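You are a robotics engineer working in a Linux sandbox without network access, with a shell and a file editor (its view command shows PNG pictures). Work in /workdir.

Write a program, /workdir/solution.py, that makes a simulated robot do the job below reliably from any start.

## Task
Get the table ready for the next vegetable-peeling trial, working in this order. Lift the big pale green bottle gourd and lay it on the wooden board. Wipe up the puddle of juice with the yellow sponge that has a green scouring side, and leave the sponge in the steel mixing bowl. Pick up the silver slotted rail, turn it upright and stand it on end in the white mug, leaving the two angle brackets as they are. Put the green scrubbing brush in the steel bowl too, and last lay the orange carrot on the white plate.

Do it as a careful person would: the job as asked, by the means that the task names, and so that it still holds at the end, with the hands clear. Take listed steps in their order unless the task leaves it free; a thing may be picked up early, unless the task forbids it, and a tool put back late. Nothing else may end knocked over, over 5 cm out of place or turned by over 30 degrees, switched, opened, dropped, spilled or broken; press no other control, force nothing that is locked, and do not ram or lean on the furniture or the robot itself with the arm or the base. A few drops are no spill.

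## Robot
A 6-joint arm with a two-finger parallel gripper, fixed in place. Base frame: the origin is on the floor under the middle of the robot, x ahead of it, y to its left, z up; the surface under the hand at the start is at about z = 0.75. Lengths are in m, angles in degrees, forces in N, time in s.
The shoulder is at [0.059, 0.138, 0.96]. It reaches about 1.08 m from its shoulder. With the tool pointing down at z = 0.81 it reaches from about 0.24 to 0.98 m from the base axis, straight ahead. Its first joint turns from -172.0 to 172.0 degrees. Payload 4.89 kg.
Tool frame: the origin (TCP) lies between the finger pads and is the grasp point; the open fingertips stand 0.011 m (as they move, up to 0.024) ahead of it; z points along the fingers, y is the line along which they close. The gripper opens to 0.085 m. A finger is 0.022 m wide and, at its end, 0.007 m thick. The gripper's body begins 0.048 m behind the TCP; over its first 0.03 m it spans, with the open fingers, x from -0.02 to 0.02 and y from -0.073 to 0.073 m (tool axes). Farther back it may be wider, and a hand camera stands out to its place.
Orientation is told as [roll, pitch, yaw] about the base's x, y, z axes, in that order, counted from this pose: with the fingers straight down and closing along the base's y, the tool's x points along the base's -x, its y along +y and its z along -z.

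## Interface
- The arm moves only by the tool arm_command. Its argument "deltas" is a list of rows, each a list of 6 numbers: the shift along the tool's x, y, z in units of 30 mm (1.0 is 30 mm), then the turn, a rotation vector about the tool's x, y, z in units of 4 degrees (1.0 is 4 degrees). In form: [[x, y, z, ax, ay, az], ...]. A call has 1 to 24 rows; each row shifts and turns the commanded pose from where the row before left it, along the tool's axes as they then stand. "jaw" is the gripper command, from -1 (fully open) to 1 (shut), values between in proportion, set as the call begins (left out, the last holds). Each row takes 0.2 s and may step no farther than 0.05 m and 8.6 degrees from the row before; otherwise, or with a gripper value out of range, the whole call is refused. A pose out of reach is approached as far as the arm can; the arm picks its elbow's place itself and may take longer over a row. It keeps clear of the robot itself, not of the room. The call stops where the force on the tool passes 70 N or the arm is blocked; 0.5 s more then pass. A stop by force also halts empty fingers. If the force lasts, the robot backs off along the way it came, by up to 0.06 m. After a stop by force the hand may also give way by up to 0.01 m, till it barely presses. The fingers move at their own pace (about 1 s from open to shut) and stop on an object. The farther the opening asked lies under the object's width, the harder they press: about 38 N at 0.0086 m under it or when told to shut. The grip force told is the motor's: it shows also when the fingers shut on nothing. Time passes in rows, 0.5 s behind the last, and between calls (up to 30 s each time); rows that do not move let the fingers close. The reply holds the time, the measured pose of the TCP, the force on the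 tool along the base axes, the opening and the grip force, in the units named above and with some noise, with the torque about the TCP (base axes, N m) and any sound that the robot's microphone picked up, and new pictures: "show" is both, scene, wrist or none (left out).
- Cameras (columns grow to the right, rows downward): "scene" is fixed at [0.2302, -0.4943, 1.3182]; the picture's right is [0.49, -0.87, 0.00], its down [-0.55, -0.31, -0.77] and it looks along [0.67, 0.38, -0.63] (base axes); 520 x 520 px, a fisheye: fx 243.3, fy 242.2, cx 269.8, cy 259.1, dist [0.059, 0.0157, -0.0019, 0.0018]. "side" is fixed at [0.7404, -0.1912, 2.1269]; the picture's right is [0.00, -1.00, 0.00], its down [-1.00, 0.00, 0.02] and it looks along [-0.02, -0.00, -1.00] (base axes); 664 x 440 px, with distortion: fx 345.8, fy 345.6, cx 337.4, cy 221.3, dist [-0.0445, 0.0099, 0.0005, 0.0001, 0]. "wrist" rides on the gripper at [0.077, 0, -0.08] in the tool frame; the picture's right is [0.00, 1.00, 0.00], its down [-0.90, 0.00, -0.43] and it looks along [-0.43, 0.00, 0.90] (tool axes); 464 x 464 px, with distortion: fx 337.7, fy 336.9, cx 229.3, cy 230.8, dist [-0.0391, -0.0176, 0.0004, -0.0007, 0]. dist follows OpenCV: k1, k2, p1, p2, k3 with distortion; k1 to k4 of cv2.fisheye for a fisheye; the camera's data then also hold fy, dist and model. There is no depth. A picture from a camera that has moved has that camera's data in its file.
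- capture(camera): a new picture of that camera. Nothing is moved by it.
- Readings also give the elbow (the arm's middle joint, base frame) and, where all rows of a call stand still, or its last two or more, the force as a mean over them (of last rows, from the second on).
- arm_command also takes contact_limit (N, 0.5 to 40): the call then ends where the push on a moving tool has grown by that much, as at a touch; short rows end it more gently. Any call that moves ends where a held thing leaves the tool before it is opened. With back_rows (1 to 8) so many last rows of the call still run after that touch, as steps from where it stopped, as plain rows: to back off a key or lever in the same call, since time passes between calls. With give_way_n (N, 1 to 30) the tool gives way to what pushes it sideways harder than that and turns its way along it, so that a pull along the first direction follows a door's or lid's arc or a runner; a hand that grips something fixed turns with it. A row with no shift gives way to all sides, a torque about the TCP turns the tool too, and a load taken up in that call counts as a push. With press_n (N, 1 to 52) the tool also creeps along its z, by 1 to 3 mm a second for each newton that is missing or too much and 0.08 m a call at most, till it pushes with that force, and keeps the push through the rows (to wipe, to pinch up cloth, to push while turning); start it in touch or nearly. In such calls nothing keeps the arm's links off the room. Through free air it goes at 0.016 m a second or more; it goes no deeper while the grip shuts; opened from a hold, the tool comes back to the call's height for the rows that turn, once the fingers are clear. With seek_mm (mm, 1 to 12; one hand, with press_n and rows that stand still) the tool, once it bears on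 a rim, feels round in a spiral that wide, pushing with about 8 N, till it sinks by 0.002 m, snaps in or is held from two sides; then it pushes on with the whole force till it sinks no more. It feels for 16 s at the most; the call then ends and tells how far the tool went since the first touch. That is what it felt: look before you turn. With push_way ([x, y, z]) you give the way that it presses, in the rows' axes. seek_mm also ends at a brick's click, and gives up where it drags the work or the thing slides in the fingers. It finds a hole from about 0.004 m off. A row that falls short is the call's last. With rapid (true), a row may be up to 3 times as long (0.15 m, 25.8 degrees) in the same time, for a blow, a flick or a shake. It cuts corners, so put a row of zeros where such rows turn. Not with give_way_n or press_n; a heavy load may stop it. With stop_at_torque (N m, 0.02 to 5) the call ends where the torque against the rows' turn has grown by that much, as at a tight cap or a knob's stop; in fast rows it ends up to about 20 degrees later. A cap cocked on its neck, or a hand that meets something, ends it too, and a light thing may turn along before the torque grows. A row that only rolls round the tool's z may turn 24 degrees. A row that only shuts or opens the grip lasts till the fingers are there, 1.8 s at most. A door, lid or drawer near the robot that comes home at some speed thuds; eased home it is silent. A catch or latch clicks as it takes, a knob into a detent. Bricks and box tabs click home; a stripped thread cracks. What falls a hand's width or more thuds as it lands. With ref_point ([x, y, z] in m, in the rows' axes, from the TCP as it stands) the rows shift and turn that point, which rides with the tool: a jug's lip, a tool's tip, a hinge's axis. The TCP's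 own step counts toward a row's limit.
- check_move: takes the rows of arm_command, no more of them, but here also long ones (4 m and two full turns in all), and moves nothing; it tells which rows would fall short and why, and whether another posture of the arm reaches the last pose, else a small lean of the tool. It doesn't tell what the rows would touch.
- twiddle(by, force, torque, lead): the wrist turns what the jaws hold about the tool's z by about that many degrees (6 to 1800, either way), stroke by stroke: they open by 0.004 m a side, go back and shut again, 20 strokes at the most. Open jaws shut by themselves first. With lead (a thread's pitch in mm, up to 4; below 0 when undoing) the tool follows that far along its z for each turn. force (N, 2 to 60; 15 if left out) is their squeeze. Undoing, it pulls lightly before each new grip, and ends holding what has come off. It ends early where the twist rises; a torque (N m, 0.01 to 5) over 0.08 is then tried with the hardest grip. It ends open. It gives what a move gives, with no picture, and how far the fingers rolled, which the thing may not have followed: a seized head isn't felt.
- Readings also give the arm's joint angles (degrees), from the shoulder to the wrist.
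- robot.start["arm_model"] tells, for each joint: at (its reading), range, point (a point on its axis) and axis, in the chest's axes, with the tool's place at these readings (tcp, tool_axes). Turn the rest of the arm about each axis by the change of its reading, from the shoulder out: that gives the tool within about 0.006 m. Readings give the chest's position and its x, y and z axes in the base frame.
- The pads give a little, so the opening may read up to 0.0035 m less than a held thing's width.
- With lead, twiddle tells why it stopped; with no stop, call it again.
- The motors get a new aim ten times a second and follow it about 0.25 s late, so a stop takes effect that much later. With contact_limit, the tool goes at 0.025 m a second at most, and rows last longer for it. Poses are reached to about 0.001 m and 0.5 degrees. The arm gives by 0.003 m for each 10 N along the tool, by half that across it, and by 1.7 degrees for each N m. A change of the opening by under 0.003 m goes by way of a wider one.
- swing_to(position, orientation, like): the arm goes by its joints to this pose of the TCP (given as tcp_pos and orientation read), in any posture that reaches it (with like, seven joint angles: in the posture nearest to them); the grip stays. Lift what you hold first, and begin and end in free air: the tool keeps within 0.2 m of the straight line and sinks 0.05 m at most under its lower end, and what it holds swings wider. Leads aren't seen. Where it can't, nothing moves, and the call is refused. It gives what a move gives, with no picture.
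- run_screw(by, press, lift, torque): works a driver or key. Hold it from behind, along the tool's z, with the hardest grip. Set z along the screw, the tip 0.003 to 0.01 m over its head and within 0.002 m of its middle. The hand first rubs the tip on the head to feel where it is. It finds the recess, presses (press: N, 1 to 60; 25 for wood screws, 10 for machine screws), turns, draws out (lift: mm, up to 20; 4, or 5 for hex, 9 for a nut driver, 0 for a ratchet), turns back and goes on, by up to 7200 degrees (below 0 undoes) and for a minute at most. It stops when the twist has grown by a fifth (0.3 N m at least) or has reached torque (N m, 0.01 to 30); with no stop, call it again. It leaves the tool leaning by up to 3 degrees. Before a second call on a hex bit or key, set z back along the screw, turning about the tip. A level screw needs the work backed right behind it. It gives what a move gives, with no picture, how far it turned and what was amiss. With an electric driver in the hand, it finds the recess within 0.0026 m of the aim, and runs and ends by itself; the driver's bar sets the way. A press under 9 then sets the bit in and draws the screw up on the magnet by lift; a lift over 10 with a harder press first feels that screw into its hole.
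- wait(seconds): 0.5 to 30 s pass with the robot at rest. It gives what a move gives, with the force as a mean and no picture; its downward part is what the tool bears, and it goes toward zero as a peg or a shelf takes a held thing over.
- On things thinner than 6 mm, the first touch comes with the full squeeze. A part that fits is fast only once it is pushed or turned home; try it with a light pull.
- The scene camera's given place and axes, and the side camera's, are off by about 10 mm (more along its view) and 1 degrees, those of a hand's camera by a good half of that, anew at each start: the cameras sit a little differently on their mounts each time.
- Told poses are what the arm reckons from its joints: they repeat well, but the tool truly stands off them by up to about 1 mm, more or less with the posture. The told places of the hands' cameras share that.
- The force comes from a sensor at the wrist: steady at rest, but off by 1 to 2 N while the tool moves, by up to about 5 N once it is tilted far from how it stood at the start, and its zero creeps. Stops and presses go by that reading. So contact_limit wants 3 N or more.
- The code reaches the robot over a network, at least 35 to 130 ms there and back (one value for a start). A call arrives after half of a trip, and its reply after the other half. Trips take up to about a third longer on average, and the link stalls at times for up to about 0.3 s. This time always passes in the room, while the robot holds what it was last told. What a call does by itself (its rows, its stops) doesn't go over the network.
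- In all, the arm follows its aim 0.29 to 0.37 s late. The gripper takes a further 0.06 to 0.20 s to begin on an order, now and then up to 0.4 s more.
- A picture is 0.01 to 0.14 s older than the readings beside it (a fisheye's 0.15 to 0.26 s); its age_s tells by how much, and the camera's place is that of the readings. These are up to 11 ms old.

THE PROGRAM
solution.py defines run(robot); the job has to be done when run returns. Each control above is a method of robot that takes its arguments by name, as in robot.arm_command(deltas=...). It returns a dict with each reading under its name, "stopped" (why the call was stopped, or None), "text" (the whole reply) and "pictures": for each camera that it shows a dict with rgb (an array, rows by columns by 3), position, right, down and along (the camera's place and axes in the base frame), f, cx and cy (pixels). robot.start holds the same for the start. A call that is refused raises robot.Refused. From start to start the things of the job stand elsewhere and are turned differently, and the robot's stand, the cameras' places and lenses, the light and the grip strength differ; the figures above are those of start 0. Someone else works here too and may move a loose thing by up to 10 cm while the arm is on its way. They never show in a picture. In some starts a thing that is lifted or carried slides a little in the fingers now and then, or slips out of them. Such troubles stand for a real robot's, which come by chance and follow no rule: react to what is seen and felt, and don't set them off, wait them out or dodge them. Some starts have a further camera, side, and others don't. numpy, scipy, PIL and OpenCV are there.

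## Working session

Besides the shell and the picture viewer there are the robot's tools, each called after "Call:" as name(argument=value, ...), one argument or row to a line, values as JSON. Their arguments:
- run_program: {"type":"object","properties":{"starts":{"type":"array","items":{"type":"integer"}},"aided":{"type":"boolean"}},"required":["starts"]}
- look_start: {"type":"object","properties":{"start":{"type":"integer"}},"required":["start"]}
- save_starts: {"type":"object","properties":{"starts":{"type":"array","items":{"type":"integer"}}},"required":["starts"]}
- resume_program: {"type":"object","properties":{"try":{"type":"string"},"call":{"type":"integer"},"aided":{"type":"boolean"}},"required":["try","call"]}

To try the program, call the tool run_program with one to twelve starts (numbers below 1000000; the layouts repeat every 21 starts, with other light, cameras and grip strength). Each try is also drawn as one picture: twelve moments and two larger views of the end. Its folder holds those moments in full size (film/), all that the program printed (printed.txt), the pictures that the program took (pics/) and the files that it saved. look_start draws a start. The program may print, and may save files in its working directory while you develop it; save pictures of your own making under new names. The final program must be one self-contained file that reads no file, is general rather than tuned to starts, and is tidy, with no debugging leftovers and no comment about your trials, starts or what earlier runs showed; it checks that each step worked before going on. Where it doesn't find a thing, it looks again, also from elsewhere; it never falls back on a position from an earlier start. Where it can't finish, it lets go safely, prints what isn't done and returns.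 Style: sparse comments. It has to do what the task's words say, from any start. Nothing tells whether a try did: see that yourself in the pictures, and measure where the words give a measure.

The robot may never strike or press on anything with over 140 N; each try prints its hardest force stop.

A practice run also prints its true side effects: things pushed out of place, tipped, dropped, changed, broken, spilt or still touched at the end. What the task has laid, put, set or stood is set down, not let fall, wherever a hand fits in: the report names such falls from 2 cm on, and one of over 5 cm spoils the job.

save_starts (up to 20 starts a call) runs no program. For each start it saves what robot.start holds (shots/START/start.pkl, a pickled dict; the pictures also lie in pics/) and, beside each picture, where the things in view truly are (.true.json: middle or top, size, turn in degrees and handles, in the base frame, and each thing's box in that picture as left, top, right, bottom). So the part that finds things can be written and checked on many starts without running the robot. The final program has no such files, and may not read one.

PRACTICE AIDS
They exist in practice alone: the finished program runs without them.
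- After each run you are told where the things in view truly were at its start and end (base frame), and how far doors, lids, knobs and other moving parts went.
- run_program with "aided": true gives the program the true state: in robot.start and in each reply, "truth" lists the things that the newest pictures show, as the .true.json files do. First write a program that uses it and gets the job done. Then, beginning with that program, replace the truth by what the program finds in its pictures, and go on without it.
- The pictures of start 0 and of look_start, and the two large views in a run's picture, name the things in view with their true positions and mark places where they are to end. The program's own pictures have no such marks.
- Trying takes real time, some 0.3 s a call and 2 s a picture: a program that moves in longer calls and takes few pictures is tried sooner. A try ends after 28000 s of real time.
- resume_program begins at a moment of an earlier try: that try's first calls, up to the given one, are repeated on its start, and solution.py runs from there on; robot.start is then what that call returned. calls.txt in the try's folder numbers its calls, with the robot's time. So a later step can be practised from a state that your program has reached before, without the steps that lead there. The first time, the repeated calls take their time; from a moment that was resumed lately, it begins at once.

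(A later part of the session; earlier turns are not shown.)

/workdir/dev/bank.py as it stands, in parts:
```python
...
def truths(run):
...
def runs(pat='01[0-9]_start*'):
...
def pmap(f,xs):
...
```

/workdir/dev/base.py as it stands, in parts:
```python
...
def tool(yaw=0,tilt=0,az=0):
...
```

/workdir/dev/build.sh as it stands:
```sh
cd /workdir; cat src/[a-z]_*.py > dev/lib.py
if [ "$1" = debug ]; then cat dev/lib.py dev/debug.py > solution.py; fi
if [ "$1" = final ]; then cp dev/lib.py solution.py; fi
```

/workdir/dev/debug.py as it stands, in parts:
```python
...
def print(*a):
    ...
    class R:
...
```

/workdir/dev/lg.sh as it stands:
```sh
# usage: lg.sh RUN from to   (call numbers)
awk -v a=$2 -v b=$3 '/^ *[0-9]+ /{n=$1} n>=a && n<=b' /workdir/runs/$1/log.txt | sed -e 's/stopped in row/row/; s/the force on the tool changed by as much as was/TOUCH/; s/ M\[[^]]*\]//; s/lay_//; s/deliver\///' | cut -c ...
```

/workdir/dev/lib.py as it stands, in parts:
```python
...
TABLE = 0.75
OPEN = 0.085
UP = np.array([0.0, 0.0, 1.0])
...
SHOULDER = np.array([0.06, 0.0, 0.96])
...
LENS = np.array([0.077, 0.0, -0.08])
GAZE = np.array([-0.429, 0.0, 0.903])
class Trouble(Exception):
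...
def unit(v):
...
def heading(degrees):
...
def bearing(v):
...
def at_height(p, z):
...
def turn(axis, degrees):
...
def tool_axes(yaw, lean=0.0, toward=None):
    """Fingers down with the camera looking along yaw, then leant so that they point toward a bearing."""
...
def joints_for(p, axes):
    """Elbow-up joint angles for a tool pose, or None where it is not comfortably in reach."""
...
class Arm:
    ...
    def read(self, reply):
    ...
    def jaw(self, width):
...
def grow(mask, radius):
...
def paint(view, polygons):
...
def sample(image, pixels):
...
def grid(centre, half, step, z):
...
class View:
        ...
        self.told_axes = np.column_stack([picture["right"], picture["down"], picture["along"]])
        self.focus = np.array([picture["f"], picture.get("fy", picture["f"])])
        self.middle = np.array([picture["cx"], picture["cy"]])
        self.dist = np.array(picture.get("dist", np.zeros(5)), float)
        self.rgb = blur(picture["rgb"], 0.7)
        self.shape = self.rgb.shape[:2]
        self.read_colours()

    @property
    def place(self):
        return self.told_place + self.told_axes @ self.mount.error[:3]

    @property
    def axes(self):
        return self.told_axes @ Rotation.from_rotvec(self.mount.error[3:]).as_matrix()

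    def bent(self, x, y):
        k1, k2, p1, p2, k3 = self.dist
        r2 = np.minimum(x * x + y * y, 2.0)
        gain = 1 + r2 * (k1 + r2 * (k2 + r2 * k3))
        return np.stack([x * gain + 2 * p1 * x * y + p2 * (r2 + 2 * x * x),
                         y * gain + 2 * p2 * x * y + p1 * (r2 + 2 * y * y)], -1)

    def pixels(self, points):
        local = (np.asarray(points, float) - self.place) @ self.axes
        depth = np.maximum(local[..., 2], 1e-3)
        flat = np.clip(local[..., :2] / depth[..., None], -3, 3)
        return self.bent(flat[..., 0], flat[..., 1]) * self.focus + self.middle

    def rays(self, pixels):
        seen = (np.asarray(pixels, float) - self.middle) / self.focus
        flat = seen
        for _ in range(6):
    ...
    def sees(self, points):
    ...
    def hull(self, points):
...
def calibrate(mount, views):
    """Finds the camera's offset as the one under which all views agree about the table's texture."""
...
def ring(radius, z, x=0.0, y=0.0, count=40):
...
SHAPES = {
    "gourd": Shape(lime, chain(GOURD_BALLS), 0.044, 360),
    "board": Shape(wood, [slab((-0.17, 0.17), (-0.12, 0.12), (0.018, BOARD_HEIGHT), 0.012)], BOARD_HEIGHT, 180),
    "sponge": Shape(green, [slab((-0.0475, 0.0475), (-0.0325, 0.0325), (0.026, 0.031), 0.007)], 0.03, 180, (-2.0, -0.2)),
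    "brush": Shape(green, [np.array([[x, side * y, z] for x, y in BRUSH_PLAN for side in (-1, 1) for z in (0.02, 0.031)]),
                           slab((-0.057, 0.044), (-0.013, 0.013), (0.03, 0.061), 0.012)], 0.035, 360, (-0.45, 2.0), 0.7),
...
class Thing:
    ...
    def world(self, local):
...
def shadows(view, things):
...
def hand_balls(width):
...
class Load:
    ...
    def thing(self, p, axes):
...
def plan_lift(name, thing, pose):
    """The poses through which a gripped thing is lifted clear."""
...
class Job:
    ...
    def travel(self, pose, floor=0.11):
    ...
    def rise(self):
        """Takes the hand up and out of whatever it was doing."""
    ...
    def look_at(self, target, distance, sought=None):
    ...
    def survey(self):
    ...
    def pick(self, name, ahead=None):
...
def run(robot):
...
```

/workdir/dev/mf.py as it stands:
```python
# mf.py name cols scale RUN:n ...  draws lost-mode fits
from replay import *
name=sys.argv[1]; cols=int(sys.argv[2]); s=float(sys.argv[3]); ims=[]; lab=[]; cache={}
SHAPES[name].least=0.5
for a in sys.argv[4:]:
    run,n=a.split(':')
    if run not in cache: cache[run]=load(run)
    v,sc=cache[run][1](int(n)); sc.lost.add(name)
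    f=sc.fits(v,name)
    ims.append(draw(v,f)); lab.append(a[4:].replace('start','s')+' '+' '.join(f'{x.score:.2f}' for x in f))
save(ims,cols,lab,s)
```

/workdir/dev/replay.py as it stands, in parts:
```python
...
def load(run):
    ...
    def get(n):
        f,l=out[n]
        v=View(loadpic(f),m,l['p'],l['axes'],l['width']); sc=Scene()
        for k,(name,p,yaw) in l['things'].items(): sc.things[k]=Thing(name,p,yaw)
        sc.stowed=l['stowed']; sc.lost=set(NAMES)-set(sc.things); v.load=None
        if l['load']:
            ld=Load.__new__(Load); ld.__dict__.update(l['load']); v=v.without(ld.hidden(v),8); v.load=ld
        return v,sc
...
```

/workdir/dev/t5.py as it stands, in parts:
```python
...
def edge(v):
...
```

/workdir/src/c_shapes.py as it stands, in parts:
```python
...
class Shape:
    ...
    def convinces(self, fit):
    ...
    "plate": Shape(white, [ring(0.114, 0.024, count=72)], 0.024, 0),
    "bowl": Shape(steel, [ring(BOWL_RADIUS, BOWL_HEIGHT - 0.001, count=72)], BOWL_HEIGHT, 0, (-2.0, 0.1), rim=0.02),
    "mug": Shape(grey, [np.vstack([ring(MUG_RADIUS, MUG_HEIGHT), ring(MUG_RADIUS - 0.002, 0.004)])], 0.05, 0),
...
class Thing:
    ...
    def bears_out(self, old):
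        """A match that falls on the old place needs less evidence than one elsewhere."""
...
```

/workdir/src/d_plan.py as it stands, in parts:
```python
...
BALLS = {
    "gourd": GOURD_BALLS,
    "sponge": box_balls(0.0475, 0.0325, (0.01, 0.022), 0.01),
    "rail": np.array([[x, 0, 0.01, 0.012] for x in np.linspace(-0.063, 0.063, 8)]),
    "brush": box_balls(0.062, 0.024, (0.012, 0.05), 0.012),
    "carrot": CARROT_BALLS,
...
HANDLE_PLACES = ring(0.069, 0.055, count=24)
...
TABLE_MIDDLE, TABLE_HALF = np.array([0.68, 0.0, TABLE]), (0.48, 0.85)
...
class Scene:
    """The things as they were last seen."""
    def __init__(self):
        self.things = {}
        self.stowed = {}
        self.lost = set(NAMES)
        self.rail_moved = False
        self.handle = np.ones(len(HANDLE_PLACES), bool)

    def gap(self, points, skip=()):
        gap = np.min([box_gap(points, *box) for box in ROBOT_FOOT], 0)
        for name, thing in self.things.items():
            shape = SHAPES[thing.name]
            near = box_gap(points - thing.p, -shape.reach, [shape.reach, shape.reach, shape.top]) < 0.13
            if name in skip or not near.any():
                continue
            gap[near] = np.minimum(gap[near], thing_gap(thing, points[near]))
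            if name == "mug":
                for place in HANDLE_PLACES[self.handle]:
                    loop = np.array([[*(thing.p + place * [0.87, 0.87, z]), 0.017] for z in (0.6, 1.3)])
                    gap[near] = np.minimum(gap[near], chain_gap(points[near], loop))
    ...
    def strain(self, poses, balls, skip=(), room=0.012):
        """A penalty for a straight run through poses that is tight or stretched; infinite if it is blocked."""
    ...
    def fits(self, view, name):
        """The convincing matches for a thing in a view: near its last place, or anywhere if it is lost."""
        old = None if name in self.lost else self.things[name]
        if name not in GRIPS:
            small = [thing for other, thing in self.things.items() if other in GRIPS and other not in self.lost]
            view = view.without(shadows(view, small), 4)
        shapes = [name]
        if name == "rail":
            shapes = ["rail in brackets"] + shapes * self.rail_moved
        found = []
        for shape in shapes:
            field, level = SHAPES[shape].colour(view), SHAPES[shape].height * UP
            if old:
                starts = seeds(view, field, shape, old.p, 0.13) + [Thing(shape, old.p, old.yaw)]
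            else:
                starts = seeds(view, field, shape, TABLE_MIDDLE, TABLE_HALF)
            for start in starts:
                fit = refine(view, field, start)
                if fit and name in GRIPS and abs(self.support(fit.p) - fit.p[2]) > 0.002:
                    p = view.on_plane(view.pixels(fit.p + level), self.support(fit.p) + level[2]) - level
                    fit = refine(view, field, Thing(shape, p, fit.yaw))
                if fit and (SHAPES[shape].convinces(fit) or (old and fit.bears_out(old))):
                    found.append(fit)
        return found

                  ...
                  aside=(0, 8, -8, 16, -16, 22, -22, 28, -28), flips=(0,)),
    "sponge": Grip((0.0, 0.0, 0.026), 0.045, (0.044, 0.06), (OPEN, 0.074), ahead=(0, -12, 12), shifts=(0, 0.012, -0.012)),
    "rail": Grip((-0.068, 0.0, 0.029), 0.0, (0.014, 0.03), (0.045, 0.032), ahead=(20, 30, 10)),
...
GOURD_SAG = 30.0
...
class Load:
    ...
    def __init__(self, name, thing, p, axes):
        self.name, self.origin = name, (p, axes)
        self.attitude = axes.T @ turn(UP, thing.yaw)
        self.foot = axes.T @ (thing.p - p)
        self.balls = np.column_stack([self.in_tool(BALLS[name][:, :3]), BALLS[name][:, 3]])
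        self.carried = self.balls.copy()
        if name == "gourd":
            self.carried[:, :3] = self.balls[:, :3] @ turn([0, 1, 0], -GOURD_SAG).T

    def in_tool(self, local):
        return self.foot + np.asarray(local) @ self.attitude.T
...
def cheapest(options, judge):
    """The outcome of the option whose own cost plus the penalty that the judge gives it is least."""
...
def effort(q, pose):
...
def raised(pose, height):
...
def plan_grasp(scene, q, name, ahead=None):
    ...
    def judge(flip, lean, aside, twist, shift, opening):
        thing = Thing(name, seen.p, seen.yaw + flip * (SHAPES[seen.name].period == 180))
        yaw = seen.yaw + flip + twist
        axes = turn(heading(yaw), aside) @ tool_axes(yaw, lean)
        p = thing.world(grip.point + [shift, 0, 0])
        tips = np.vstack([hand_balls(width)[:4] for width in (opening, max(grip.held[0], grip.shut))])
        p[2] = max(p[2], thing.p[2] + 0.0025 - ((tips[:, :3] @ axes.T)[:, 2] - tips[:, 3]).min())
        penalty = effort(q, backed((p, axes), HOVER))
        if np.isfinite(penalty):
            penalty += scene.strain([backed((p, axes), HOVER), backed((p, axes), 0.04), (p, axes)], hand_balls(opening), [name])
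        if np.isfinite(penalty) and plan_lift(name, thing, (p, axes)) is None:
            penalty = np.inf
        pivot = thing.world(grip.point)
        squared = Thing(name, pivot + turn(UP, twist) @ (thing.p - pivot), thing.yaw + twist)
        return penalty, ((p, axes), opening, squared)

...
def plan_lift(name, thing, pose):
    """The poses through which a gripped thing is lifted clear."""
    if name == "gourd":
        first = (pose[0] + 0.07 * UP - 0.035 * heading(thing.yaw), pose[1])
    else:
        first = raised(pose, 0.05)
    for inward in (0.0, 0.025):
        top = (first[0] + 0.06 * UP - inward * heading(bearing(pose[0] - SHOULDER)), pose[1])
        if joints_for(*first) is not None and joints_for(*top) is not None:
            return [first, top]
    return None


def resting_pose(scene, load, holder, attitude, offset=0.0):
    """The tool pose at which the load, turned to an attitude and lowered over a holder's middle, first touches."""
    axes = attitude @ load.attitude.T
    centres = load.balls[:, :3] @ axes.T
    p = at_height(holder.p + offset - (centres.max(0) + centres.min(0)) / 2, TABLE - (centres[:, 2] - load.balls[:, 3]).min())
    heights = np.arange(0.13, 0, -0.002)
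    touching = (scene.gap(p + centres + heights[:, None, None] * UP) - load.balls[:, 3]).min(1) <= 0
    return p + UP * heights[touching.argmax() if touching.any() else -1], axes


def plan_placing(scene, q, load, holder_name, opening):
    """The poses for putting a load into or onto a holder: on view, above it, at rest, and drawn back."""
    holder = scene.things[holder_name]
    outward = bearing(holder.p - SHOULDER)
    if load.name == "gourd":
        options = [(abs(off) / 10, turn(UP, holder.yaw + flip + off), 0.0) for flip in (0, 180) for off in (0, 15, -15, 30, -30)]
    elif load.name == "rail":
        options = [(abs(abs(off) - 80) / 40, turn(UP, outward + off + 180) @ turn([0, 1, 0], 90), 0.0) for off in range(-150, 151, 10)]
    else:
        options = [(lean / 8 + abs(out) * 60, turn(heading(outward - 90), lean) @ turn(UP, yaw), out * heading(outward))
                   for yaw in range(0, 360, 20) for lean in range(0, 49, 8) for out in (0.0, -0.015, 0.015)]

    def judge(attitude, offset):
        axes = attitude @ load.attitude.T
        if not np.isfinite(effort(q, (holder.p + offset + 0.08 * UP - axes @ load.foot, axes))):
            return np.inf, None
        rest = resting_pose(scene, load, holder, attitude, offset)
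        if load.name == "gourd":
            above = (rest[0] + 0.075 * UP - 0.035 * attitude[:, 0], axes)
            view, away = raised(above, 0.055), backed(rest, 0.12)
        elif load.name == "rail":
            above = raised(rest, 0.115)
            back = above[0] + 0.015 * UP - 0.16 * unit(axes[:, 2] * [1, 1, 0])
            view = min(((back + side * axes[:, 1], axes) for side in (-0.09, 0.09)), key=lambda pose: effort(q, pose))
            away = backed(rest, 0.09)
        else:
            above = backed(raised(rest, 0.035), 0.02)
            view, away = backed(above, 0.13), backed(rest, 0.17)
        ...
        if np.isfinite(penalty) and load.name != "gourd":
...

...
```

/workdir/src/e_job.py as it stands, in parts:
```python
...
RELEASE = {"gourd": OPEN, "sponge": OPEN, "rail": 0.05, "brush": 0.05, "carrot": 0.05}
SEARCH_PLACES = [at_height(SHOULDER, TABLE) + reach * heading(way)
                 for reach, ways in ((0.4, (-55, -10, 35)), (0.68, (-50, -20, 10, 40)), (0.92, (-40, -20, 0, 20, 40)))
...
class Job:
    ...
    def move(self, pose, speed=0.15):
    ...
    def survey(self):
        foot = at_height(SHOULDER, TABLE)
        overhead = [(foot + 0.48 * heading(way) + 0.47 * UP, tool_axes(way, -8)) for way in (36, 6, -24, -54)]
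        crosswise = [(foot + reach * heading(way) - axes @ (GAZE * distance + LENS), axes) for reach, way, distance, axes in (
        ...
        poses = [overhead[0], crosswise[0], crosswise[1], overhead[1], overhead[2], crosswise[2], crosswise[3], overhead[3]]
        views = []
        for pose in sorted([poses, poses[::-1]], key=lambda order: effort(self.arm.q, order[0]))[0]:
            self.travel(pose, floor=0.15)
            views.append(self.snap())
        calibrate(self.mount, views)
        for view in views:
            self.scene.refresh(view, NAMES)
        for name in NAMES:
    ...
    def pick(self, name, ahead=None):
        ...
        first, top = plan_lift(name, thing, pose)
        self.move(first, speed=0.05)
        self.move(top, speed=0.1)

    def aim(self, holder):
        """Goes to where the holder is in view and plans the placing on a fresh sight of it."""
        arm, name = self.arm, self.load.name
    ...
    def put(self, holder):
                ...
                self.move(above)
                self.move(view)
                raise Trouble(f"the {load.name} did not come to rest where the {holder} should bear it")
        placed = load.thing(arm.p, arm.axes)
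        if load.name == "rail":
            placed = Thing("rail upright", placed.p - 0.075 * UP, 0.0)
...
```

View /workdir/dev/m.png

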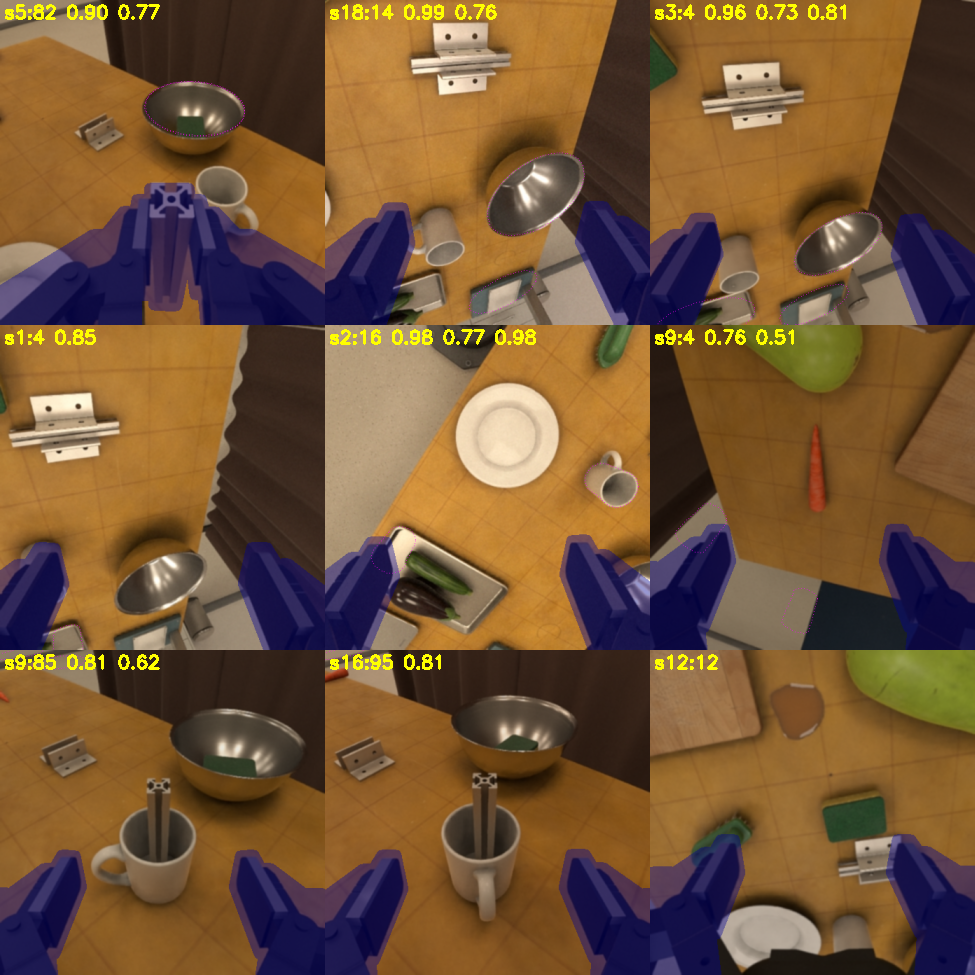

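```bash
cd /workdir/dev; cat > t16.py <<'EOF'
from bank import *
def one(run):
    ns,get=load(run); T=truths(run); I=[];O=[]
    for n in ns[:16]:
        v,sc=get(n); b=Thing('mug',at_height(T[n]['mug'][0],TABLE)-0.018*heading(T[n]['mug'][1]),0)
        if v.sees(b.world(SHAPES['mug'].parts[0])).mean()<0.9: continue
        m=shadows(v,[b]); top=paint(v,[v.hull(b.world(ring(.039,.095)))])
        c=np.dstack([v.red,v.blue,v.bright])
        I.append(c[grow(m,-3)&~top&v.free]); O.append(c[grow(m,8)&~grow(m,3)&v.free&(v.blue<0.3)])
    if not I or not len(np.vstack(I)): return run
    q=lambda a:' '.join('/'.join(f'{x:.2f}' for x in np.percentile(np.vstack(a)[:,k],[5,50,95])) for k in range(3))
    return f'{run[4:]:8s} {len(I)} wall {q(I)} | out {q(O)}'
if __name__=='__main__': print('\n'.join(pmap(one,runs('01[01]*'))[::2]))
EOF
python3 t16.py; python3 mf.py mug 5 0.55 $(for n in 14 16 18 20 22 24 26 28 30 32; do echo 011_start10:$n; done)
```

```text
start1   1 wall -0.23/-0.19/-0.15 0.54/0.56/0.63 -0.09/0.14/0.28 | out -0.00/0.02/0.05 -0.14/-0.05/0.04 -0.49/-0.21/-0.00
start14  2 wall -0.25/-0.18/-0.15 0.51/0.54/0.62 -0.19/0.13/0.28 | out -0.00/0.01/0.03 -0.13/-0.04/0.04 -0.72/-0.11/0.04
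start3   1 wall -0.21/-0.18/-0.15 0.54/0.57/0.59 -0.07/0.16/0.21 | out -0.00/0.01/0.03 -0.12/-0.04/0.04 -0.42/-0.11/0.00
011_start10
start13  2 wall -0.27/-0.18/-0.13 0.48/0.55/0.65 -0.22/0.04/0.41 | out -0.01/0.01/0.04 -0.15/-0.04/0.08 -0.53/-0.06/0.04
011_start16
start18  2 wall -0.24/-0.17/-0.13 0.49/0.53/0.66 -0.22/0.02/0.29 | out -0.02/0.02/0.04 -0.13/-0.04/0.04 -0.63/-0.14/0.02
011_start5
011_start8
```

View /workdir/dev/m.png

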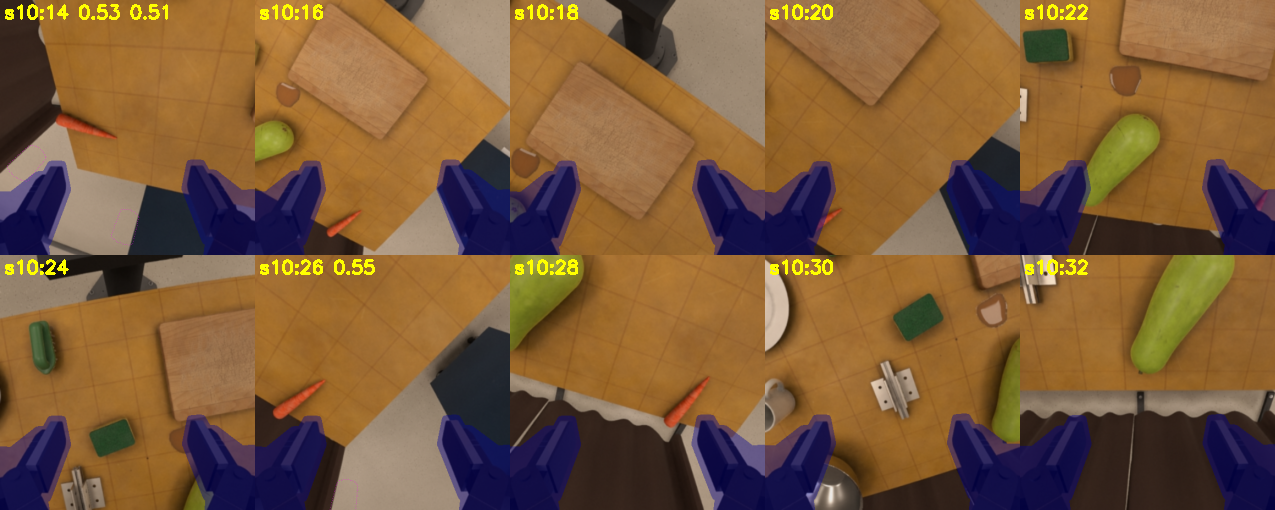

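```bash
cd /workdir/dev; cat > t17.py <<'EOF'
from bank import *
ns,get=load('011_start10'); v0,_=get(ns[0])
def virtual(p,axes):
    v=copy.copy(v0); R=axes@v0.tool.T
    v.told_place=p+R@(v0.told_place-v0.tcp); v.told_axes=R@v0.told_axes; v.tcp=p; v.tool=axes
    return v
foot=at_height(SHOULDER,TABLE)
def over(way,reach=0.48,lean=-8,h=0.47): return (foot+reach*heading(way)+h*UP,tool_axes(way,lean))
def cross(reach,way,distance,axes): return (foot+reach*heading(way)-axes@(GAZE*distance+LENS),axes)
def show(poses):
    print([joints_for(*p) is not None for p in poses])
    P=grid((0.66,0),(0.42,0.78),0.06,TABLE); cnt=np.zeros(P.shape[:2],int)
    for pose in poses:
        v=virtual(*pose); R=np.vstack([ring(.05,0,count=12),ring(.05,.08,count=12)])
        cnt+=(v.sees(P[:,:,None]+R).mean(-1)>0.85)&(np.linalg.norm(P-v.place,axis=-1)<0.8)
    for i in range(len(P))[::-1]: print(f'{P[i,0,0]:.2f}',' '.join(str(c) if c else '.' for c in cnt[i,::-1]))
    print('    y from +.78 to -.78')
if __name__=='__main__':
    o=[over(w) for w in (36,6,-24,-54)]
    c=[cross(0.88,30,0.45,tool_axes(90,20,30)),cross(0.56,-5,0.38,tool_axes(80)),cross(0.56,-5,0.38,tool_axes(-100)),cross(0.92,-28,0.5,tool_axes(-90,24,-28))]
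    show(o+c)
    show(o+c+[cross(0.72,-38,0.5,tool_axes(-38,20)),cross(0.30,-10,0.42,tool_axes(-10,-12))])
EOF
python3 t17.py
```

```text
[True, True, True, True, True, True, True, True]
1.08 . . . . . 1 1 . . . . . . . . . 1 1 1 1 1 1 1 . . . .
1.02 . . . . . 1 1 1 1 . . 1 1 1 . . 1 1 1 1 1 1 1 1 1 1 .
0.96 1 1 . . 1 1 1 1 1 2 1 1 1 1 1 . 1 2 2 2 1 1 1 1 1 1 1
0.90 1 1 1 1 1 1 2 1 1 2 1 1 1 1 1 . . 2 2 2 2 1 1 1 1 1 1
0.84 1 1 1 1 2 2 2 1 1 1 1 1 1 1 1 . . 2 2 2 2 2 2 1 1 1 1
0.78 1 1 1 2 2 2 2 2 1 1 2 2 3 3 2 1 1 2 2 2 2 2 1 1 1 1 1
0.72 1 1 2 2 2 2 3 2 1 1 3 3 4 3 4 3 3 3 2 3 2 . . . 2 1 1
0.66 1 1 . 1 1 1 2 3 3 3 3 4 5 4 4 4 4 3 4 3 1 . . 1 1 1 .
0.60 . . . . 1 1 1 2 2 3 3 4 5 4 4 4 4 4 3 2 2 . 1 1 1 1 1
0.54 . . . . . 1 1 2 2 3 2 3 4 5 4 4 5 4 3 2 2 2 2 1 1 1 1
0.48 . . . . 1 1 1 1 2 2 2 3 4 5 3 4 4 4 3 2 2 2 2 1 1 1 1
0.42 . . 1 1 1 1 1 1 2 2 2 2 3 3 2 3 3 3 2 2 2 2 1 1 1 1 .
0.36 . . . 1 1 1 1 1 2 2 2 2 1 1 2 2 3 2 2 2 2 1 1 1 . . .
0.30 . . . . 1 1 1 1 1 1 1 . . . . . 2 2 2 2 2 1 1 1 . . .
0.24 . . . . . 1 1 1 1 1 . . . . . . . 1 2 2 1 1 1 1 1 . .
    y from +.78 to -.78
[True, True, True, True, True, True, True, True, True, True]
1.08 . . . . . 1 1 . . . . . . . . . 1 1 1 1 1 1 1 . . . .
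1.02 . . . . . 1 1 1 1 . . 1 1 1 . . 1 1 1 1 1 1 1 1 1 1 .
0.96 1 1 . . 1 1 1 1 1 2 1 1 1 1 1 . 1 2 2 2 1 1 2 1 1 1 1
0.90 1 1 1 1 1 1 2 1 1 2 1 1 1 1 1 . . 3 2 2 2 2 2 2 2 1 1
0.84 1 1 1 1 2 2 2 1 1 1 1 1 1 1 1 . . 3 2 2 2 3 3 2 2 2 1
0.78 1 1 1 2 2 2 2 2 1 1 2 2 3 3 2 1 1 3 3 2 3 3 2 2 2 2 2
0.72 1 1 2 2 2 2 3 2 1 1 3 3 4 3 4 3 3 4 3 4 3 1 1 1 3 2 1
0.66 1 1 . 1 1 1 2 3 3 3 3 4 5 4 4 4 4 4 5 4 2 1 1 2 1 1 .
0.60 . . . . 1 1 1 2 2 3 3 4 5 5 5 5 5 5 4 3 3 1 2 1 1 1 1
0.54 . . . . . 1 1 2 2 3 2 3 4 6 5 5 7 5 4 3 3 3 3 2 1 1 1
0.48 . . . . 1 1 1 1 2 2 2 3 4 6 4 5 4 5 4 3 3 3 3 2 2 2 1
0.42 . . 1 1 1 1 1 1 2 2 2 2 4 4 3 4 3 3 3 3 3 3 2 1 1 1 .
0.36 . . . 1 1 1 1 1 2 2 2 3 2 2 3 3 4 2 2 3 3 1 1 1 . . .
0.30 . . . . 1 1 1 1 1 1 1 1 1 1 1 1 3 3 2 2 2 1 1 1 . . .
0.24 . . . . . 1 1 1 1 1 . 1 1 1 1 1 1 1 2 2 1 1 1 1 1 . .
    y from +.78 to -.78
```

```bash
cd /workdir; sh dev/lg.sh 011_start18 90 101 130 | grep -v "TRUTH [^s]"; sh dev/lg.sh 011_start17 115 120 130 | grep -v "TRUTH [^c]"; python3 - <<'EOF'
import json,glob
for f in sorted(glob.glob('/workdir/shots/3/pics/*side.true.json'))+sorted(glob.glob('/workdir/shots/3/pics/*scene.true.json'))[:1]:
    d=json.load(open(f)); d=d if isinstance(d,list) else d.get('things',d)
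    for t in d: print(t['name'],t.get('centre',t.get('top')),t.get('size'))
    break
EOF
```

```text
 90 t167.6 stand_rail/pick/jaw p[0.7538 -0.2275 0.7788] o[0 -20 0] F[-0.3 -0.8 -0.1] w0.0198 g27.3  
 91 t170.0 stand_rail/pick/move p[0.7538 -0.2282 0.8296] o[-0 -20 0] F[-0.1 -0.2 -0.8] w0.0198 g27.7  
      TRUTH slotted rail [0.819 -0.229 0.811] yaw -90.0 tilt 1
 92 t171.7 stand_rail/pick/move p[0.7537 -0.2280 0.8884] o[-0 -20 0] F[-0.3 -0.3 -0.5] w0.0198 g27.7  
      TRUTH slotted rail [0.819 -0.228 0.867] yaw -90.0 tilt 3
 93 t175.2 stand_rail/put/aim p[0.6661 -0.3866 0.9541] o[36 18 -64] F[-0.7 -0.8 -0.3] w0.0198 g27.6  
      TRUTH slotted rail [0.707 -0.410 0.902] yaw -166.0 tilt 56
 94 t178.5 stand_rail/put/aim p[0.5457 -0.5831 1.0269] o[2 70 -149] F[0.0 -1.3 -0.1] w0.0198 g28.3  
      TRUTH slotted rail [0.568 -0.571 0.961] yaw 120.0 tilt 97
 95 t179.5 stand_rail/put/aim p[0.5493 -0.5827 1.0276] o[1 70 -150] F[-0.7 -1.0 -0.4] w0.0198 g27.9  
 96 snap
      sought mug [0.7513 -0.5695 0.7500] yaw 0.0 score 1.00 seen 0.48 br -0.00 shift 3.8
 97 t182.4 stand_rail/put/move p[0.7351 -0.5791 1.0133] o[2 70 -148] F[-0.7 -1.0 -0.7] w0.0198 g27.7  
      TRUTH slotted rail [0.757 -0.567 0.948] yaw 121.0 tilt 96
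 98 t188.1 stand_rail/put/feel p[0.7361 -0.5790 0.8981] o[1 70 -148] F[-0.2 -1.1 0.9] w0.0198 g27.8 row 6: TOUCH asked; the comman
      TRUTH slotted rail [0.758 -0.567 0.833] yaw 121.0 tilt 97
 99 t189.6 stand_rail/put/jaw p[0.7360 -0.5790 0.8981] o[1 70 -148] F[0.6 -1.3 0.2] w0.0506 g0.1  
      TRUTH slotted rail [0.767 -0.562 0.832] yaw 120.0 tilt 89
100 t191.8 stand_rail/put/move p[0.6622 -0.6212 0.9299] o[1 70 -149] F[0.8 -0.8 0.2] w0.0506 g0.0  
101 t193.3 stand_rail/put/jaw p[0.6622 -0.6216 0.9294] o[1 70 -149] F[0.0 -0.8 0.1] w0.0851 g0.0  
115 t226.2 carrot/pick/move p[0.7064 0.5843 0.8270] o[0 0 155] F[0.8 0.3 -1.3] w0.0276 g44.5  
      TRUTH carrot [0.731 0.574 0.817] yaw 155.0 tilt 2
116 t228.0 carrot/pick/move p[0.7062 0.5844 0.8863] o[0 -1 155] F[0.6 0.7 -1.8] w0.0276 g44.8  
      TRUTH carrot [0.730 0.574 0.876] yaw 155.0 tilt 2
117 t232.9 carrot/put/aim p[0.8301 0.0372 0.9492] o[-0 -0 103] F[0.6 0.8 -0.8] w0.0268 g45.0  
      TRUTH carrot [0.836 0.017 0.939] yaw 104.0 tilt 1
118 t236.9 carrot/put/aim p[0.4967 -0.4106 0.9726] o[-0 0 40] F[1.3 0.4 -0.5] w0.026 g45.0  
      TRUTH carrot [0.484 -0.422 0.965] yaw 41.0 tilt 1
119 snap
      sought plate [0.4733 -0.4309 0.7500] yaw 0.0 score 0.99 seen 0.65 br 0.47 shift 0.3
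120 t239.5 carrot/put/move p[0.4973 -0.4106 0.8408] o[-0 -0 40] F[0.8 0.8 -0.3] w0.026 g45.1  
      TRUTH carrot [0.485 -0.422 0.833] yaw 41.0 tilt 2
bottle gourd [0.868, 0.002, 0.794] [0.28, 0.104, 0.098]
board [0.483, 0.157, 0.772] [0.313, 0.216]
sponge [0.628, -0.196, 0.766] None
steel mixing bowl [0.911, -0.61, 0.8] [0.22, 0.217, 0.1]
slotted rail [0.769, -0.278, 0.76] [0.02, 0.15, 0.02]
mug [0.677, -0.647, 0.797] [0.116, 0.078, 0.095]
vegetable brush [0.337, -0.185, 0.782] [0.124, 0.052, 0.064]
carrot [0.843, 0.242, 0.766] [0.167, 0.033, 0.032]
dinner plate [0.425, -0.453, 0.762] [0.23, 0.226, 0.025]
```

```bash
cd /workdir; python3 - <<'EOF'
p='src/d_plan.py'; s=open(p).read()
s=s.replace('''        self.handle = np.ones(len(HANDLE_PLACES), bool)

''','''        self.handle = np.ones(len(HANDLE_PLACES), bool)
        self.table_edge = None

    def chart(self, views):
        points = grid(TABLE_MIDDLE, np.add(TABLE_HALF, 0.15), 0.01, TABLE)
        bare = np.any([sample(view.table & (view.bright > -0.7), view.pixels(points)) > 0.99 for view in views], 0)
        self.table_edge = cv2.convexHull(points[grow(grow(bare, -3), 3)][:, :2].astype(np.float32))

    def inland(self, p):
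        """How far a point is inside the table's edge."""
        return cv2.pointPolygonTest(self.table_edge, (float(p[0]), float(p[1])), True)

''')
s=s.replace('''                if fit and (SHAPES[shape].convinces(fit) or (old and fit.bears_out(old))):''',
'''                if fit and self.inland(fit.p) > -0.02 and (SHAPES[shape].convinces(fit) or (old and fit.bears_out(old))):''')
s=s.replace('''        first = raised(pose, 0.05)
''','''        first = raised(pose, 0.055)
''')
s=s.replace('''def resting_pose(''','''def plan_sidestep(scene, load, first, top, balls):
    """A low shift that brings a load over free table, off the edge and off other things, before it goes higher."""
    def judge(shift):
        below = first[0] + shift + load.balls[:, :3] @ first[1].T
        below[:, 2] = TABLE + 0.02
        risk = 40 * max(0, 0.15 - min(map(scene.inland, below))) + 50 * max(0, 0.04 - scene.gap(below).min())
        return risk + scene.strain([first] + [(p + shift, axes) for p, axes in (first, top)], balls), shift

    options = [(12 * far, far * heading(way)) for far in (0.05, 0.09, 0.13, 0.17) for way in range(0, 360, 30)]
    shift = None if load.name == "gourd" else cheapest([(0, 0 * UP)] + options, judge)
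    return 0 * UP if shift is None else shift


def resting_pose(''')
s=s.replace('''        options = [(abs(abs(off) - 80) / 40, turn(UP, outward + off + 180) @ turn([0, 1, 0], 90), 0.0) for off in range(-150, 151, 10)]''',
'''        # A rail can only droop away from the hand, so it is aimed a little short of the mug's middle.
        options = [(abs(abs(off) - 80) / 40, turn(UP, outward + off + 180) @ turn([0, 1, 0], 90), -0.007 * heading(outward + off))
                   for off in range(-150, 151, 10)]''')
s=s.replace('''            back = above[0] + 0.015 * UP - 0.16 * unit(axes[:, 2] * [1, 1, 0])
            view = min(((back + side * axes[:, 1], axes) for side in (-0.09, 0.09)), key=lambda pose: effort(q, pose))
''','''            view = (above[0] + 0.01 * UP - 0.17 * unit(axes[:, 2] * [1, 1, 0]), axes @ turn([0, 1, 0], -22))
''')
s=s.replace('''        self.balls = np.column_stack([self.in_tool(BALLS[name][:, :3]), BALLS[name][:, 3]])
        self.carried = self.balls.copy()
        if name == "gourd":
            self.carried[:, :3] = self.balls[:, :3] @ turn([0, 1, 0], -GOURD_SAG).T

''','''
    @property
    def balls(self):
        return np.column_stack([self.in_tool(BALLS[self.name][:, :3]), BALLS[self.name][:, 3]])

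    @property
    def carried(self):
        balls = self.balls
        if self.name == "gourd":
            balls[:, :3] = balls[:, :3] @ turn([0, 1, 0], -GOURD_SAG).T
        return balls

    def droop(self, degrees):
        swing = turn([0, 1, 0], degrees)
        self.attitude, self.foot = swing @ self.attitude, swing @ self.foot

''')
s=s.replace('0.045, (0.044, 0.06), (OPEN, 0.074)','0.045, (0.03, 0.06), (OPEN, 0.074)')
s=s.replace("max(grip.held[0], grip.shut)","max(grip.held[0], grip.shut)")
open(p,'w').write(s)

p='src/c_shapes.py'; s=open(p).read()
s=s.replace("(-2.0, 0.1), rim=0.02)","(-0.9, 0.1), rim=0.02)")
open(p,'w').write(s)

p='src/e_job.py'; s=open(p).read()
old=s[s.index("        foot = at_height(SHOULDER, TABLE)\n        overhead"):s.index("        views = []\n")]
new='''        poses = []
        for reach, way, distance, yaw, lean in SURVEY:
            axes = tool_axes(yaw, lean, way)
            poses.append((at_height(SHOULDER, TABLE) + reach * heading(way) - axes @ (GAZE * distance + LENS), axes))
'''
s=s.replace(old,new)
s=s.replace('''SEARCH_PLACES = [''','''# Reach and bearing of the place looked at, the camera's distance, and the tool's yaw and lean.
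SURVEY = [(0.55, 36, 0.55, 36, -8), (0.88, 30, 0.45, 90, 20), (0.56, -5, 0.38, 80, 0), (0.55, 6, 0.55, 6, -8),
          (0.3, -10, 0.42, -10, -12), (0.55, -24, 0.55, -24, -8), (0.56, -5, 0.38, -100, 0), (0.92, -28, 0.5, -90, 24),
          (0.72, -38, 0.5, -38, 20), (0.55, -54, 0.55, -54, -8)]
SEARCH_PLACES = [''')
s=s.replace('''        calibrate(self.mount, views)
''','''        calibrate(self.mount, views)
        self.scene.chart(views)
''')
s=s.replace('''        self.move(first, speed=0.05)
        self.move(top, speed=0.1)''','''        self.move(first, speed=0.05)
        shift = plan_sidestep(scene, self.load, first, top, self.balls())
        if shift.any():
            self.move((first[0] + shift, first[1]), speed=0.1)
        self.move((top[0] + shift, top[1]), speed=0.1)''')
s=s.replace('''                self.move(view)
                raise Trouble(f"the {load.name} did not''','''                self.move(view)
                if load.name == "rail" and push is not None:
                    load.droop(8)
                raise Trouble(f"the {load.name} did not''')
open(p,'w').write(s)
p='dev/replay.py'; s=open(p).read()
s=s.replace("sc=Scene()","sc=Scene(); sc.table_edge=np.array([[0,-1],[1.3,-1],[1.3,1],[0,1]],np.float32)")
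s=s.replace("ld.__dict__.update(l['load'])","ld.__dict__.update({k:x for k,x in l['load'].items() if k not in ('balls','carried')})")
open(p,'w').write(s)
EOF
sh dev/build.sh; cd dev; python3 - <<'EOF'
from t17 import *
for w in (36,):
    p,a=over(w); c=p+a@LENS; g=a@GAZE; d=(TABLE-c[2])/g[2]; print(d, np.linalg.norm((c+d*g-foot)[:2]))
a=tool_axes(-38,20); print(a@GAZE)
EOF
cat t12.py
```

```text
0.5869877386491282 0.5904815815865683
[ 0.56104185 -0.43833393 -0.7018158 ]
import pickle,sys,time
from lib import *
np.set_printoptions(suppress=True,precision=2,linewidth=200)
L=pickle.load(open('L.pkl','rb'))
def scene_for(s,rng=None):
    sc=Scene(); sc.lost=set()
    for n,(c,y) in L[s].items():
        sc.things[n]=Thing('rail in brackets' if n=='rail' else n,at_height(c,TABLE),y)
    sc.things['brackets']=Thing('brackets',sc.things['rail'].p,0)
    sc.handle=np.abs(wrap(np.arange(24)*15-L[s]['mug'][1]))<25
    sc.things['mug'].yaw=0
    return sc
def lean(ax): return np.degrees(np.arccos(np.clip(-ax[2,2],-1,1)))
def job(sc,log=print):
    q=joints_for(np.array([.5,0,1.1]),tool_axes(0))
    out=[]
    def go(pose,balls,floor=0.1):
        nonlocal q
        q1=joints_for(*pose); path=plan_route(sc,q,q1,balls,floor)
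        if path is None: out.append('NOROUTE')
        else:
            r=(q+q1)[1]/2-path(.5)[1]
            if r>5: out.append(f'r{r:.0f}')
        q=q1
    for name,holder,op in [('gourd','board',OPEN),('sponge','bowl',OPEN),('rail','mug',.05),('brush','bowl',.05),('carrot','plate',.05)]:
        t0=time.time()
        ahead=None
        if name=='brush': ahead=-np.clip((flat_distance(sc.things['bowl'].p,SHOULDER)-0.88)*170,0,24)
        g=plan_grasp(sc,q,name,ahead)
        if g is None: out.append(f'|{name} NOGRASP'); continue
        pose,opening,thing=g
        gap=sc.clearance([joints_for(*pose)],hand_balls(opening),[name])[0][0]
        out.append(f'|{name[:3]} l{lean(pose[1]):.0f} o{opening*1000:.0f} g{min(gap,.099)*1000:.0f}')
        go(backed(pose,HOVER),hand_balls(OPEN))
        load=Load(name,thing,*pose); del sc.things[name]
        q=joints_for(*plan_lift(name,thing,pose)[-1])
        if name=='sponge':
            c=sc.things['brackets'].p+[-.099,.279,0]; wet=grid(c,0.04,0.002,TABLE).reshape(-1,3); wet=wet[np.linalg.norm(wet-c,axis=1)<0.036]
            wet=wet[sc.gap(wet+0.003*UP)>0.001]
            t1=time.time(); st=plan_strokes(sc,q,load,wet); out.append(f'strokes{len(st)} {time.time()-t1:.1f}s')
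        pl=plan_placing(sc,q,load,holder,op)
        if pl is None: out.append('NOPLACE'); continue
        view,above,rest,away=pl
        go(view,np.vstack([hand_balls(0.05),load.carried]),0.04 if name=='gourd' else 0.1)
        tilt=np.degrees(np.arccos(np.clip((rest[1]@load.attitude)[2,2],-1,1)))
        gap=sc.clearance([joints_for(*rest)],hand_balls(op))[0][0]
        out.append(f'> t{tilt:.0f} z{rest[0][2]:.3f} g{min(gap,.099)*1000:.0f} e{joints_for(*rest)[2]:.0f} {time.time()-t0:.1f}s')
        t=load.thing(*rest)
        if name=='rail': t=Thing('rail upright',sc.things['mug'].p+0.007*UP,0)
        if name=='sponge': t=Thing('sponge',sc.things['bowl'].p+0.01*UP,t.yaw)
        sc.things[name]=t
        q=joints_for(*away)
    return ' '.join(out)
if __name__=='__main__':
    for s in range(21): print(s,job(scene_for(s)))
```

```bash
cd /workdir; sed -i 's/(0\.55, \(-\?[0-9]*\), 0\.55,/(0.59, \1, 0.59,/g' src/e_job.py; grep -A3 "^SURVEY" src/e_job.py; sh dev/build.sh; cd dev; python3 - <<'EOF'
s=open('t12.py').read()
s=s.replace("    sc.things['mug'].yaw=0\n","    sc.things['mug'].yaw=0\n    x=sc.things['rail'].p[0]; sc.table_edge=np.array([[x-.47,-1],[x+.29,-1],[x+.29,.8],[x-.47,.8]],np.float32)\n")
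s=s.replace("        q=joints_for(*plan_lift(name,thing,pose)[-1])\n","""        first,top=plan_lift(name,thing,pose); sh=plan_sidestep(sc,load,first,top,np.vstack([hand_balls(.03),load.carried]))
        if sh.any(): out.append(f'side{np.linalg.norm(sh)*100:.0f}@{bearing(sh):.0f}')
        q=joints_for(top[0]+sh,top[1])
""")
s=s.replace("out.append(f'strokes{len(st)} {time.time()-t1:.1f}s')","out.append(f'st{len(st)}')").replace(" z{rest[0][2]:.3f}","").replace(" {time.time()-t0:.1f}s","")
open('t12.py','w').write(s)
EOF
time python3 t12.py; python3 - <<'EOF'
from bank import *
for run in runs('011*')[:5]:
    ns,get=load(run); sc=Scene(); sc.chart([get(n)[0] for n in ns[:8]]); x=truths(run)[ns[0]]['rail'][0][0]
    print(run,[round(sc.inland((x+dx,y)),2) for dx,y in ((-.47,0),(-.47,-.4),(-.47,.4),(.29,0),(.29,-.4),(.29,.4),(0,.8),(0,-.8))])
EOF
```

```text
SURVEY = [(0.59, 36, 0.59, 36, -8), (0.88, 30, 0.45, 90, 20), (0.56, -5, 0.38, 80, 0), (0.59, 6, 0.59, 6, -8),
          (0.3, -10, 0.42, -10, -12), (0.59, -24, 0.59, -24, -8), (0.56, -5, 0.38, -100, 0), (0.92, -28, 0.5, -90, 24),
          (0.72, -38, 0.5, -38, 20), (0.59, -54, 0.59, -54, -8)]
SEARCH_PLACES = [at_height(SHOULDER, TABLE) + reach * heading(way)
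0 |gou l0 o85 g99 > t0 g33 e135 |spo l0 o85 g57 st2 > t16 g16 e24 |rai l20 o45 g13 side9@90 > t90 g37 e66 |bru l12 o60 g99 > t8 g41 e30 |car l12 o55 g99 side5@150 > t0 g6 e116
1 |gou l0 o85 g99 > t0 g33 e138 |spo l0 o85 g32 st2 > t24 g11 e21 |rai l10 o45 g14 side9@90 > t90 g40 e57 |bru l24 o60 g76 > t8 g44 e29 |car l0 o55 g99 > t0 g6 e114
2 |gou l0 o85 g88 > t0 g33 e128 |spo l0 o85 g16 st4 > t16 g14 e41 |rai l20 o45 g13 side9@90 > t90 g37 e92 |bru l12 o60 g84 > t8 g40 e36 |car l9 o55 g99 > t0 g3 e127
3 |gou l0 o85 g99 > t0 g33 e125 |spo l0 o85 g70 st2 > t32 g3 e21 |rai l20 o45 g16 side9@90 > t90 g37 e65 |bru l24 o60 g46 side17@0 > t16 g38 e24 |car l0 o55 g99 > t0 g6 e108
4 |gou l0 o85 g99 > t0 g33 e132 |spo l0 o85 g19 st2 > t16 g17 e37 |rai l20 o45 g13 side9@90 > t90 g37 e75 |bru l12 o60 g74 > t8 g40 e33 |car l0 o55 g99 > t0 g6 e129
5 |gou l0 o85 g99 > t0 g33 e128 |spo l0 o85 g59 st2 > t0 g14 e51 |rai l20 o45 g13 side9@90 > t90 g37 e54 |bru l24 o60 g30 side17@0 > t0 g37 e58 |car l12 o55 g99 side13@-120 > t0 g6 e137
6 |gou l0 o85 g99 > t0 g33 e128 |spo l0 o85 g6 st2 > t0 g15 e58 |rai l20 o45 g13 side9@90 > t90 g37 e111 |bru l12 o60 g8 side13@0 > t0 g38 e60 |car l0 o55 g99 > t0 g6 e107
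7 |gou l8 o85 g99 > t0 g32 e107 |spo l0 o85 g74 st2 > t0 g15 e42 |rai l20 o45 g16 side9@90 r6 > t90 g37 e77 |bru l0 o60 g48 side13@0 > t0 g39 e48 |car l24 o55 g99 side9@180 > t0 g6 e132
8 |gou l0 o85 g99 > t0 g33 e129 |spo l0 o85 g4 st2 > t24 g9 e35 |rai l20 o45 g16 side9@90 > t90 g37 e79 |bru l12 o60 g41 > t8 g41 e25 |car l0 o55 g99 > t0 g6 e109
9 |gou l0 o85 g99 > t0 g33 e114 |spo l0 o85 g19 st2 > t16 g13 e25 |rai l20 o45 g16 side9@90 > t90 g37 e59 |bru l12 o60 g96 > t8 g45 e27 |car l0 o55 g88 > t0 g6 e131
10 |gou l0 o85 g99 > t0 g33 e135 |spo l0 o85 g76 st2 > t16 g13 e32 |rai l20 o45 g13 side9@90 > t90 g37 e63 |bru l12 o60 g32 side13@0 > t8 g42 e40 |car l32 o55 g99 side13@180 > t0 g6 e108
11 |gou l4 o85 g99 > t0 g33 e120 |spo l0 o85 g44 st2 > t24 g8 e21 |rai l20 o45 g16 side9@90 > t90 g37 e66 |bru l24 o60 g75 > t8 g45 e21 |car l22 o55 g99 side5@150 > t0 g3 e104
12 |gou l0 o85 g99 > t0 g33 e132 |spo l0 o85 g15 st2 > t8 g14 e42 |rai l20 o45 g13 side9@90 > t90 g37 e83 |bru l0 o60 g97 > t8 g40 e42 |car l0 o55 g99 > t0 g6 e117
13 |gou l4 o85 g99 > t0 g33 e113 |spo l0 o85 g90 st2 > t24 g10 e25 |rai l20 o45 g16 side9@90 > t90 g37 e57 |bru l24 o60 g58 side17@0 > t8 g35 e25 |car l18 o55 g99 > t0 g3 e120
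14 |gou l11 o85 g99 > t0 g26 e113 |spo l0 o85 g41 st2 > t32 g3 e15 |rai l20 o45 g16 side9@90 > t90 g37 e63 |bru l24 o60 g99 side17@0 > t16 g16 e24 |car l24 o55 g90 side5@-150 > t0 g6 e115
15 |gou l0 o85 g99 > t0 g33 e142 |spo l0 o85 g18 st2 > t8 g14 e34 |rai l20 o45 g13 side9@90 > t90 g37 e79 |bru l12 o60 g76 > t0 g38 e34 |car l0 o55 g99 > t0 g6 e104
16 |gou l0 o85 g99 > t0 g33 e132 |spo l0 o85 g57 st2 > t16 g14 e41 |rai l20 o45 g13 side9@90 > t90 g37 e55 |bru l24 o60 g45 side13@0 > t0 g37 e40 |car l32 o55 g99 side17@150 > t0 g6 e142
17 |gou l4 o85 g99 > t0 g33 e117 |spo l0 o85 g65 st2 > t24 g9 e21 |rai l20 o45 g16 side9@90 > t90 g37 e66 |bru l24 o60 g61 side17@0 > t16 g19 e28 |car l0 o55 g99 > t0 g6 e107
18 |gou l4 o85 g99 > t0 g33 e118 |spo l0 o85 g63 st2 > t24 g8 e25 |rai l20 o45 g16 side9@90 > t90 g37 e63 |bru l24 o60 g70 side9@0 > t0 g37 e24 |car l9 o55 g99 side5@150 > t0 g3 e116
19 |gou l0 o85 g99 > t0 g33 e125 |spo l0 o85 g69 st2 > t16 g14 e23 |rai l10 o45 g14 side9@90 > t90 g40 e67 |bru l12 o60 g16 side9@0 > t8 g42 e34 |car l0 o55 g99 > t0 g6 e114
20 |gou l0 o85 g99 > t0 g33 e128 |spo l0 o85 g72 st2 > t8 g14 e44 |rai l20 o45 g13 side9@90 > t90 g37 e91 |bru l12 o60 g23 side9@0 > t0 g38 e40 |car l32 o55 g99 side13@180 > t0 g6 e128
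011_start10 [-0.0, -0.0, -0.0, -0.01, -0.01, -0.01, -0.16, 0.2]
011_start12 [-0.0, -0.0, -0.0, -0.01, -0.01, -0.01, -0.11, 0.19]
011_start13 [-0.0, -0.0, -0.0, -0.01, -0.01, -0.01, -0.06, 0.18]
011_start15 [-0.0, -0.0, -0.0, -0.01, -0.01, -0.01, -0.16, 0.2]
011_start16 [-0.0, -0.0, -0.0, -0.01, -0.01, -0.01, -0.11, 0.19]
real	0m35.078s
user	0m34.506s
sys	0m0.724s
```

```bash
cd /workdir; cat dev/lib.py dev/debug.py > solution.py; cat >> solution.py <<'EOF'
def run(robot):
    job = Job(robot); arm = job.arm
    job.survey()
    side = 1 if job.scene.things['rail'].p[1] > -0.2 else -1
    for name, roll in (("brush", 55), ("sponge", 75)):
        job.pick(name)
        yaw = job.load.thing(arm.p, arm.axes).yaw
        place = np.array([0.6, 0.05 if name == "brush" else -0.1, 0.88])
        ok = [(place, turn(heading(yaw + t), s * roll) @ turn(UP, t) @ arm.axes) for t in (0, 45, -45, 90, -90) for s in (side, -side)]
        pose = next(p for p in ok if joints_for(*p) is not None and joints_for(*raised(p, .1)) is not None)
        job.travel(raised(pose, 0.05))
        job.move(raised(pose, -0.02))
        job.load = None
        arm.jaw(OPEN)
        job.rise()
        for d in (0.4, 0.3):
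            job.look_at(at_height(place, TABLE), d)
        job.look_at(at_height(place, TABLE), 0.22)
EOF
```

```text
(no output)
```

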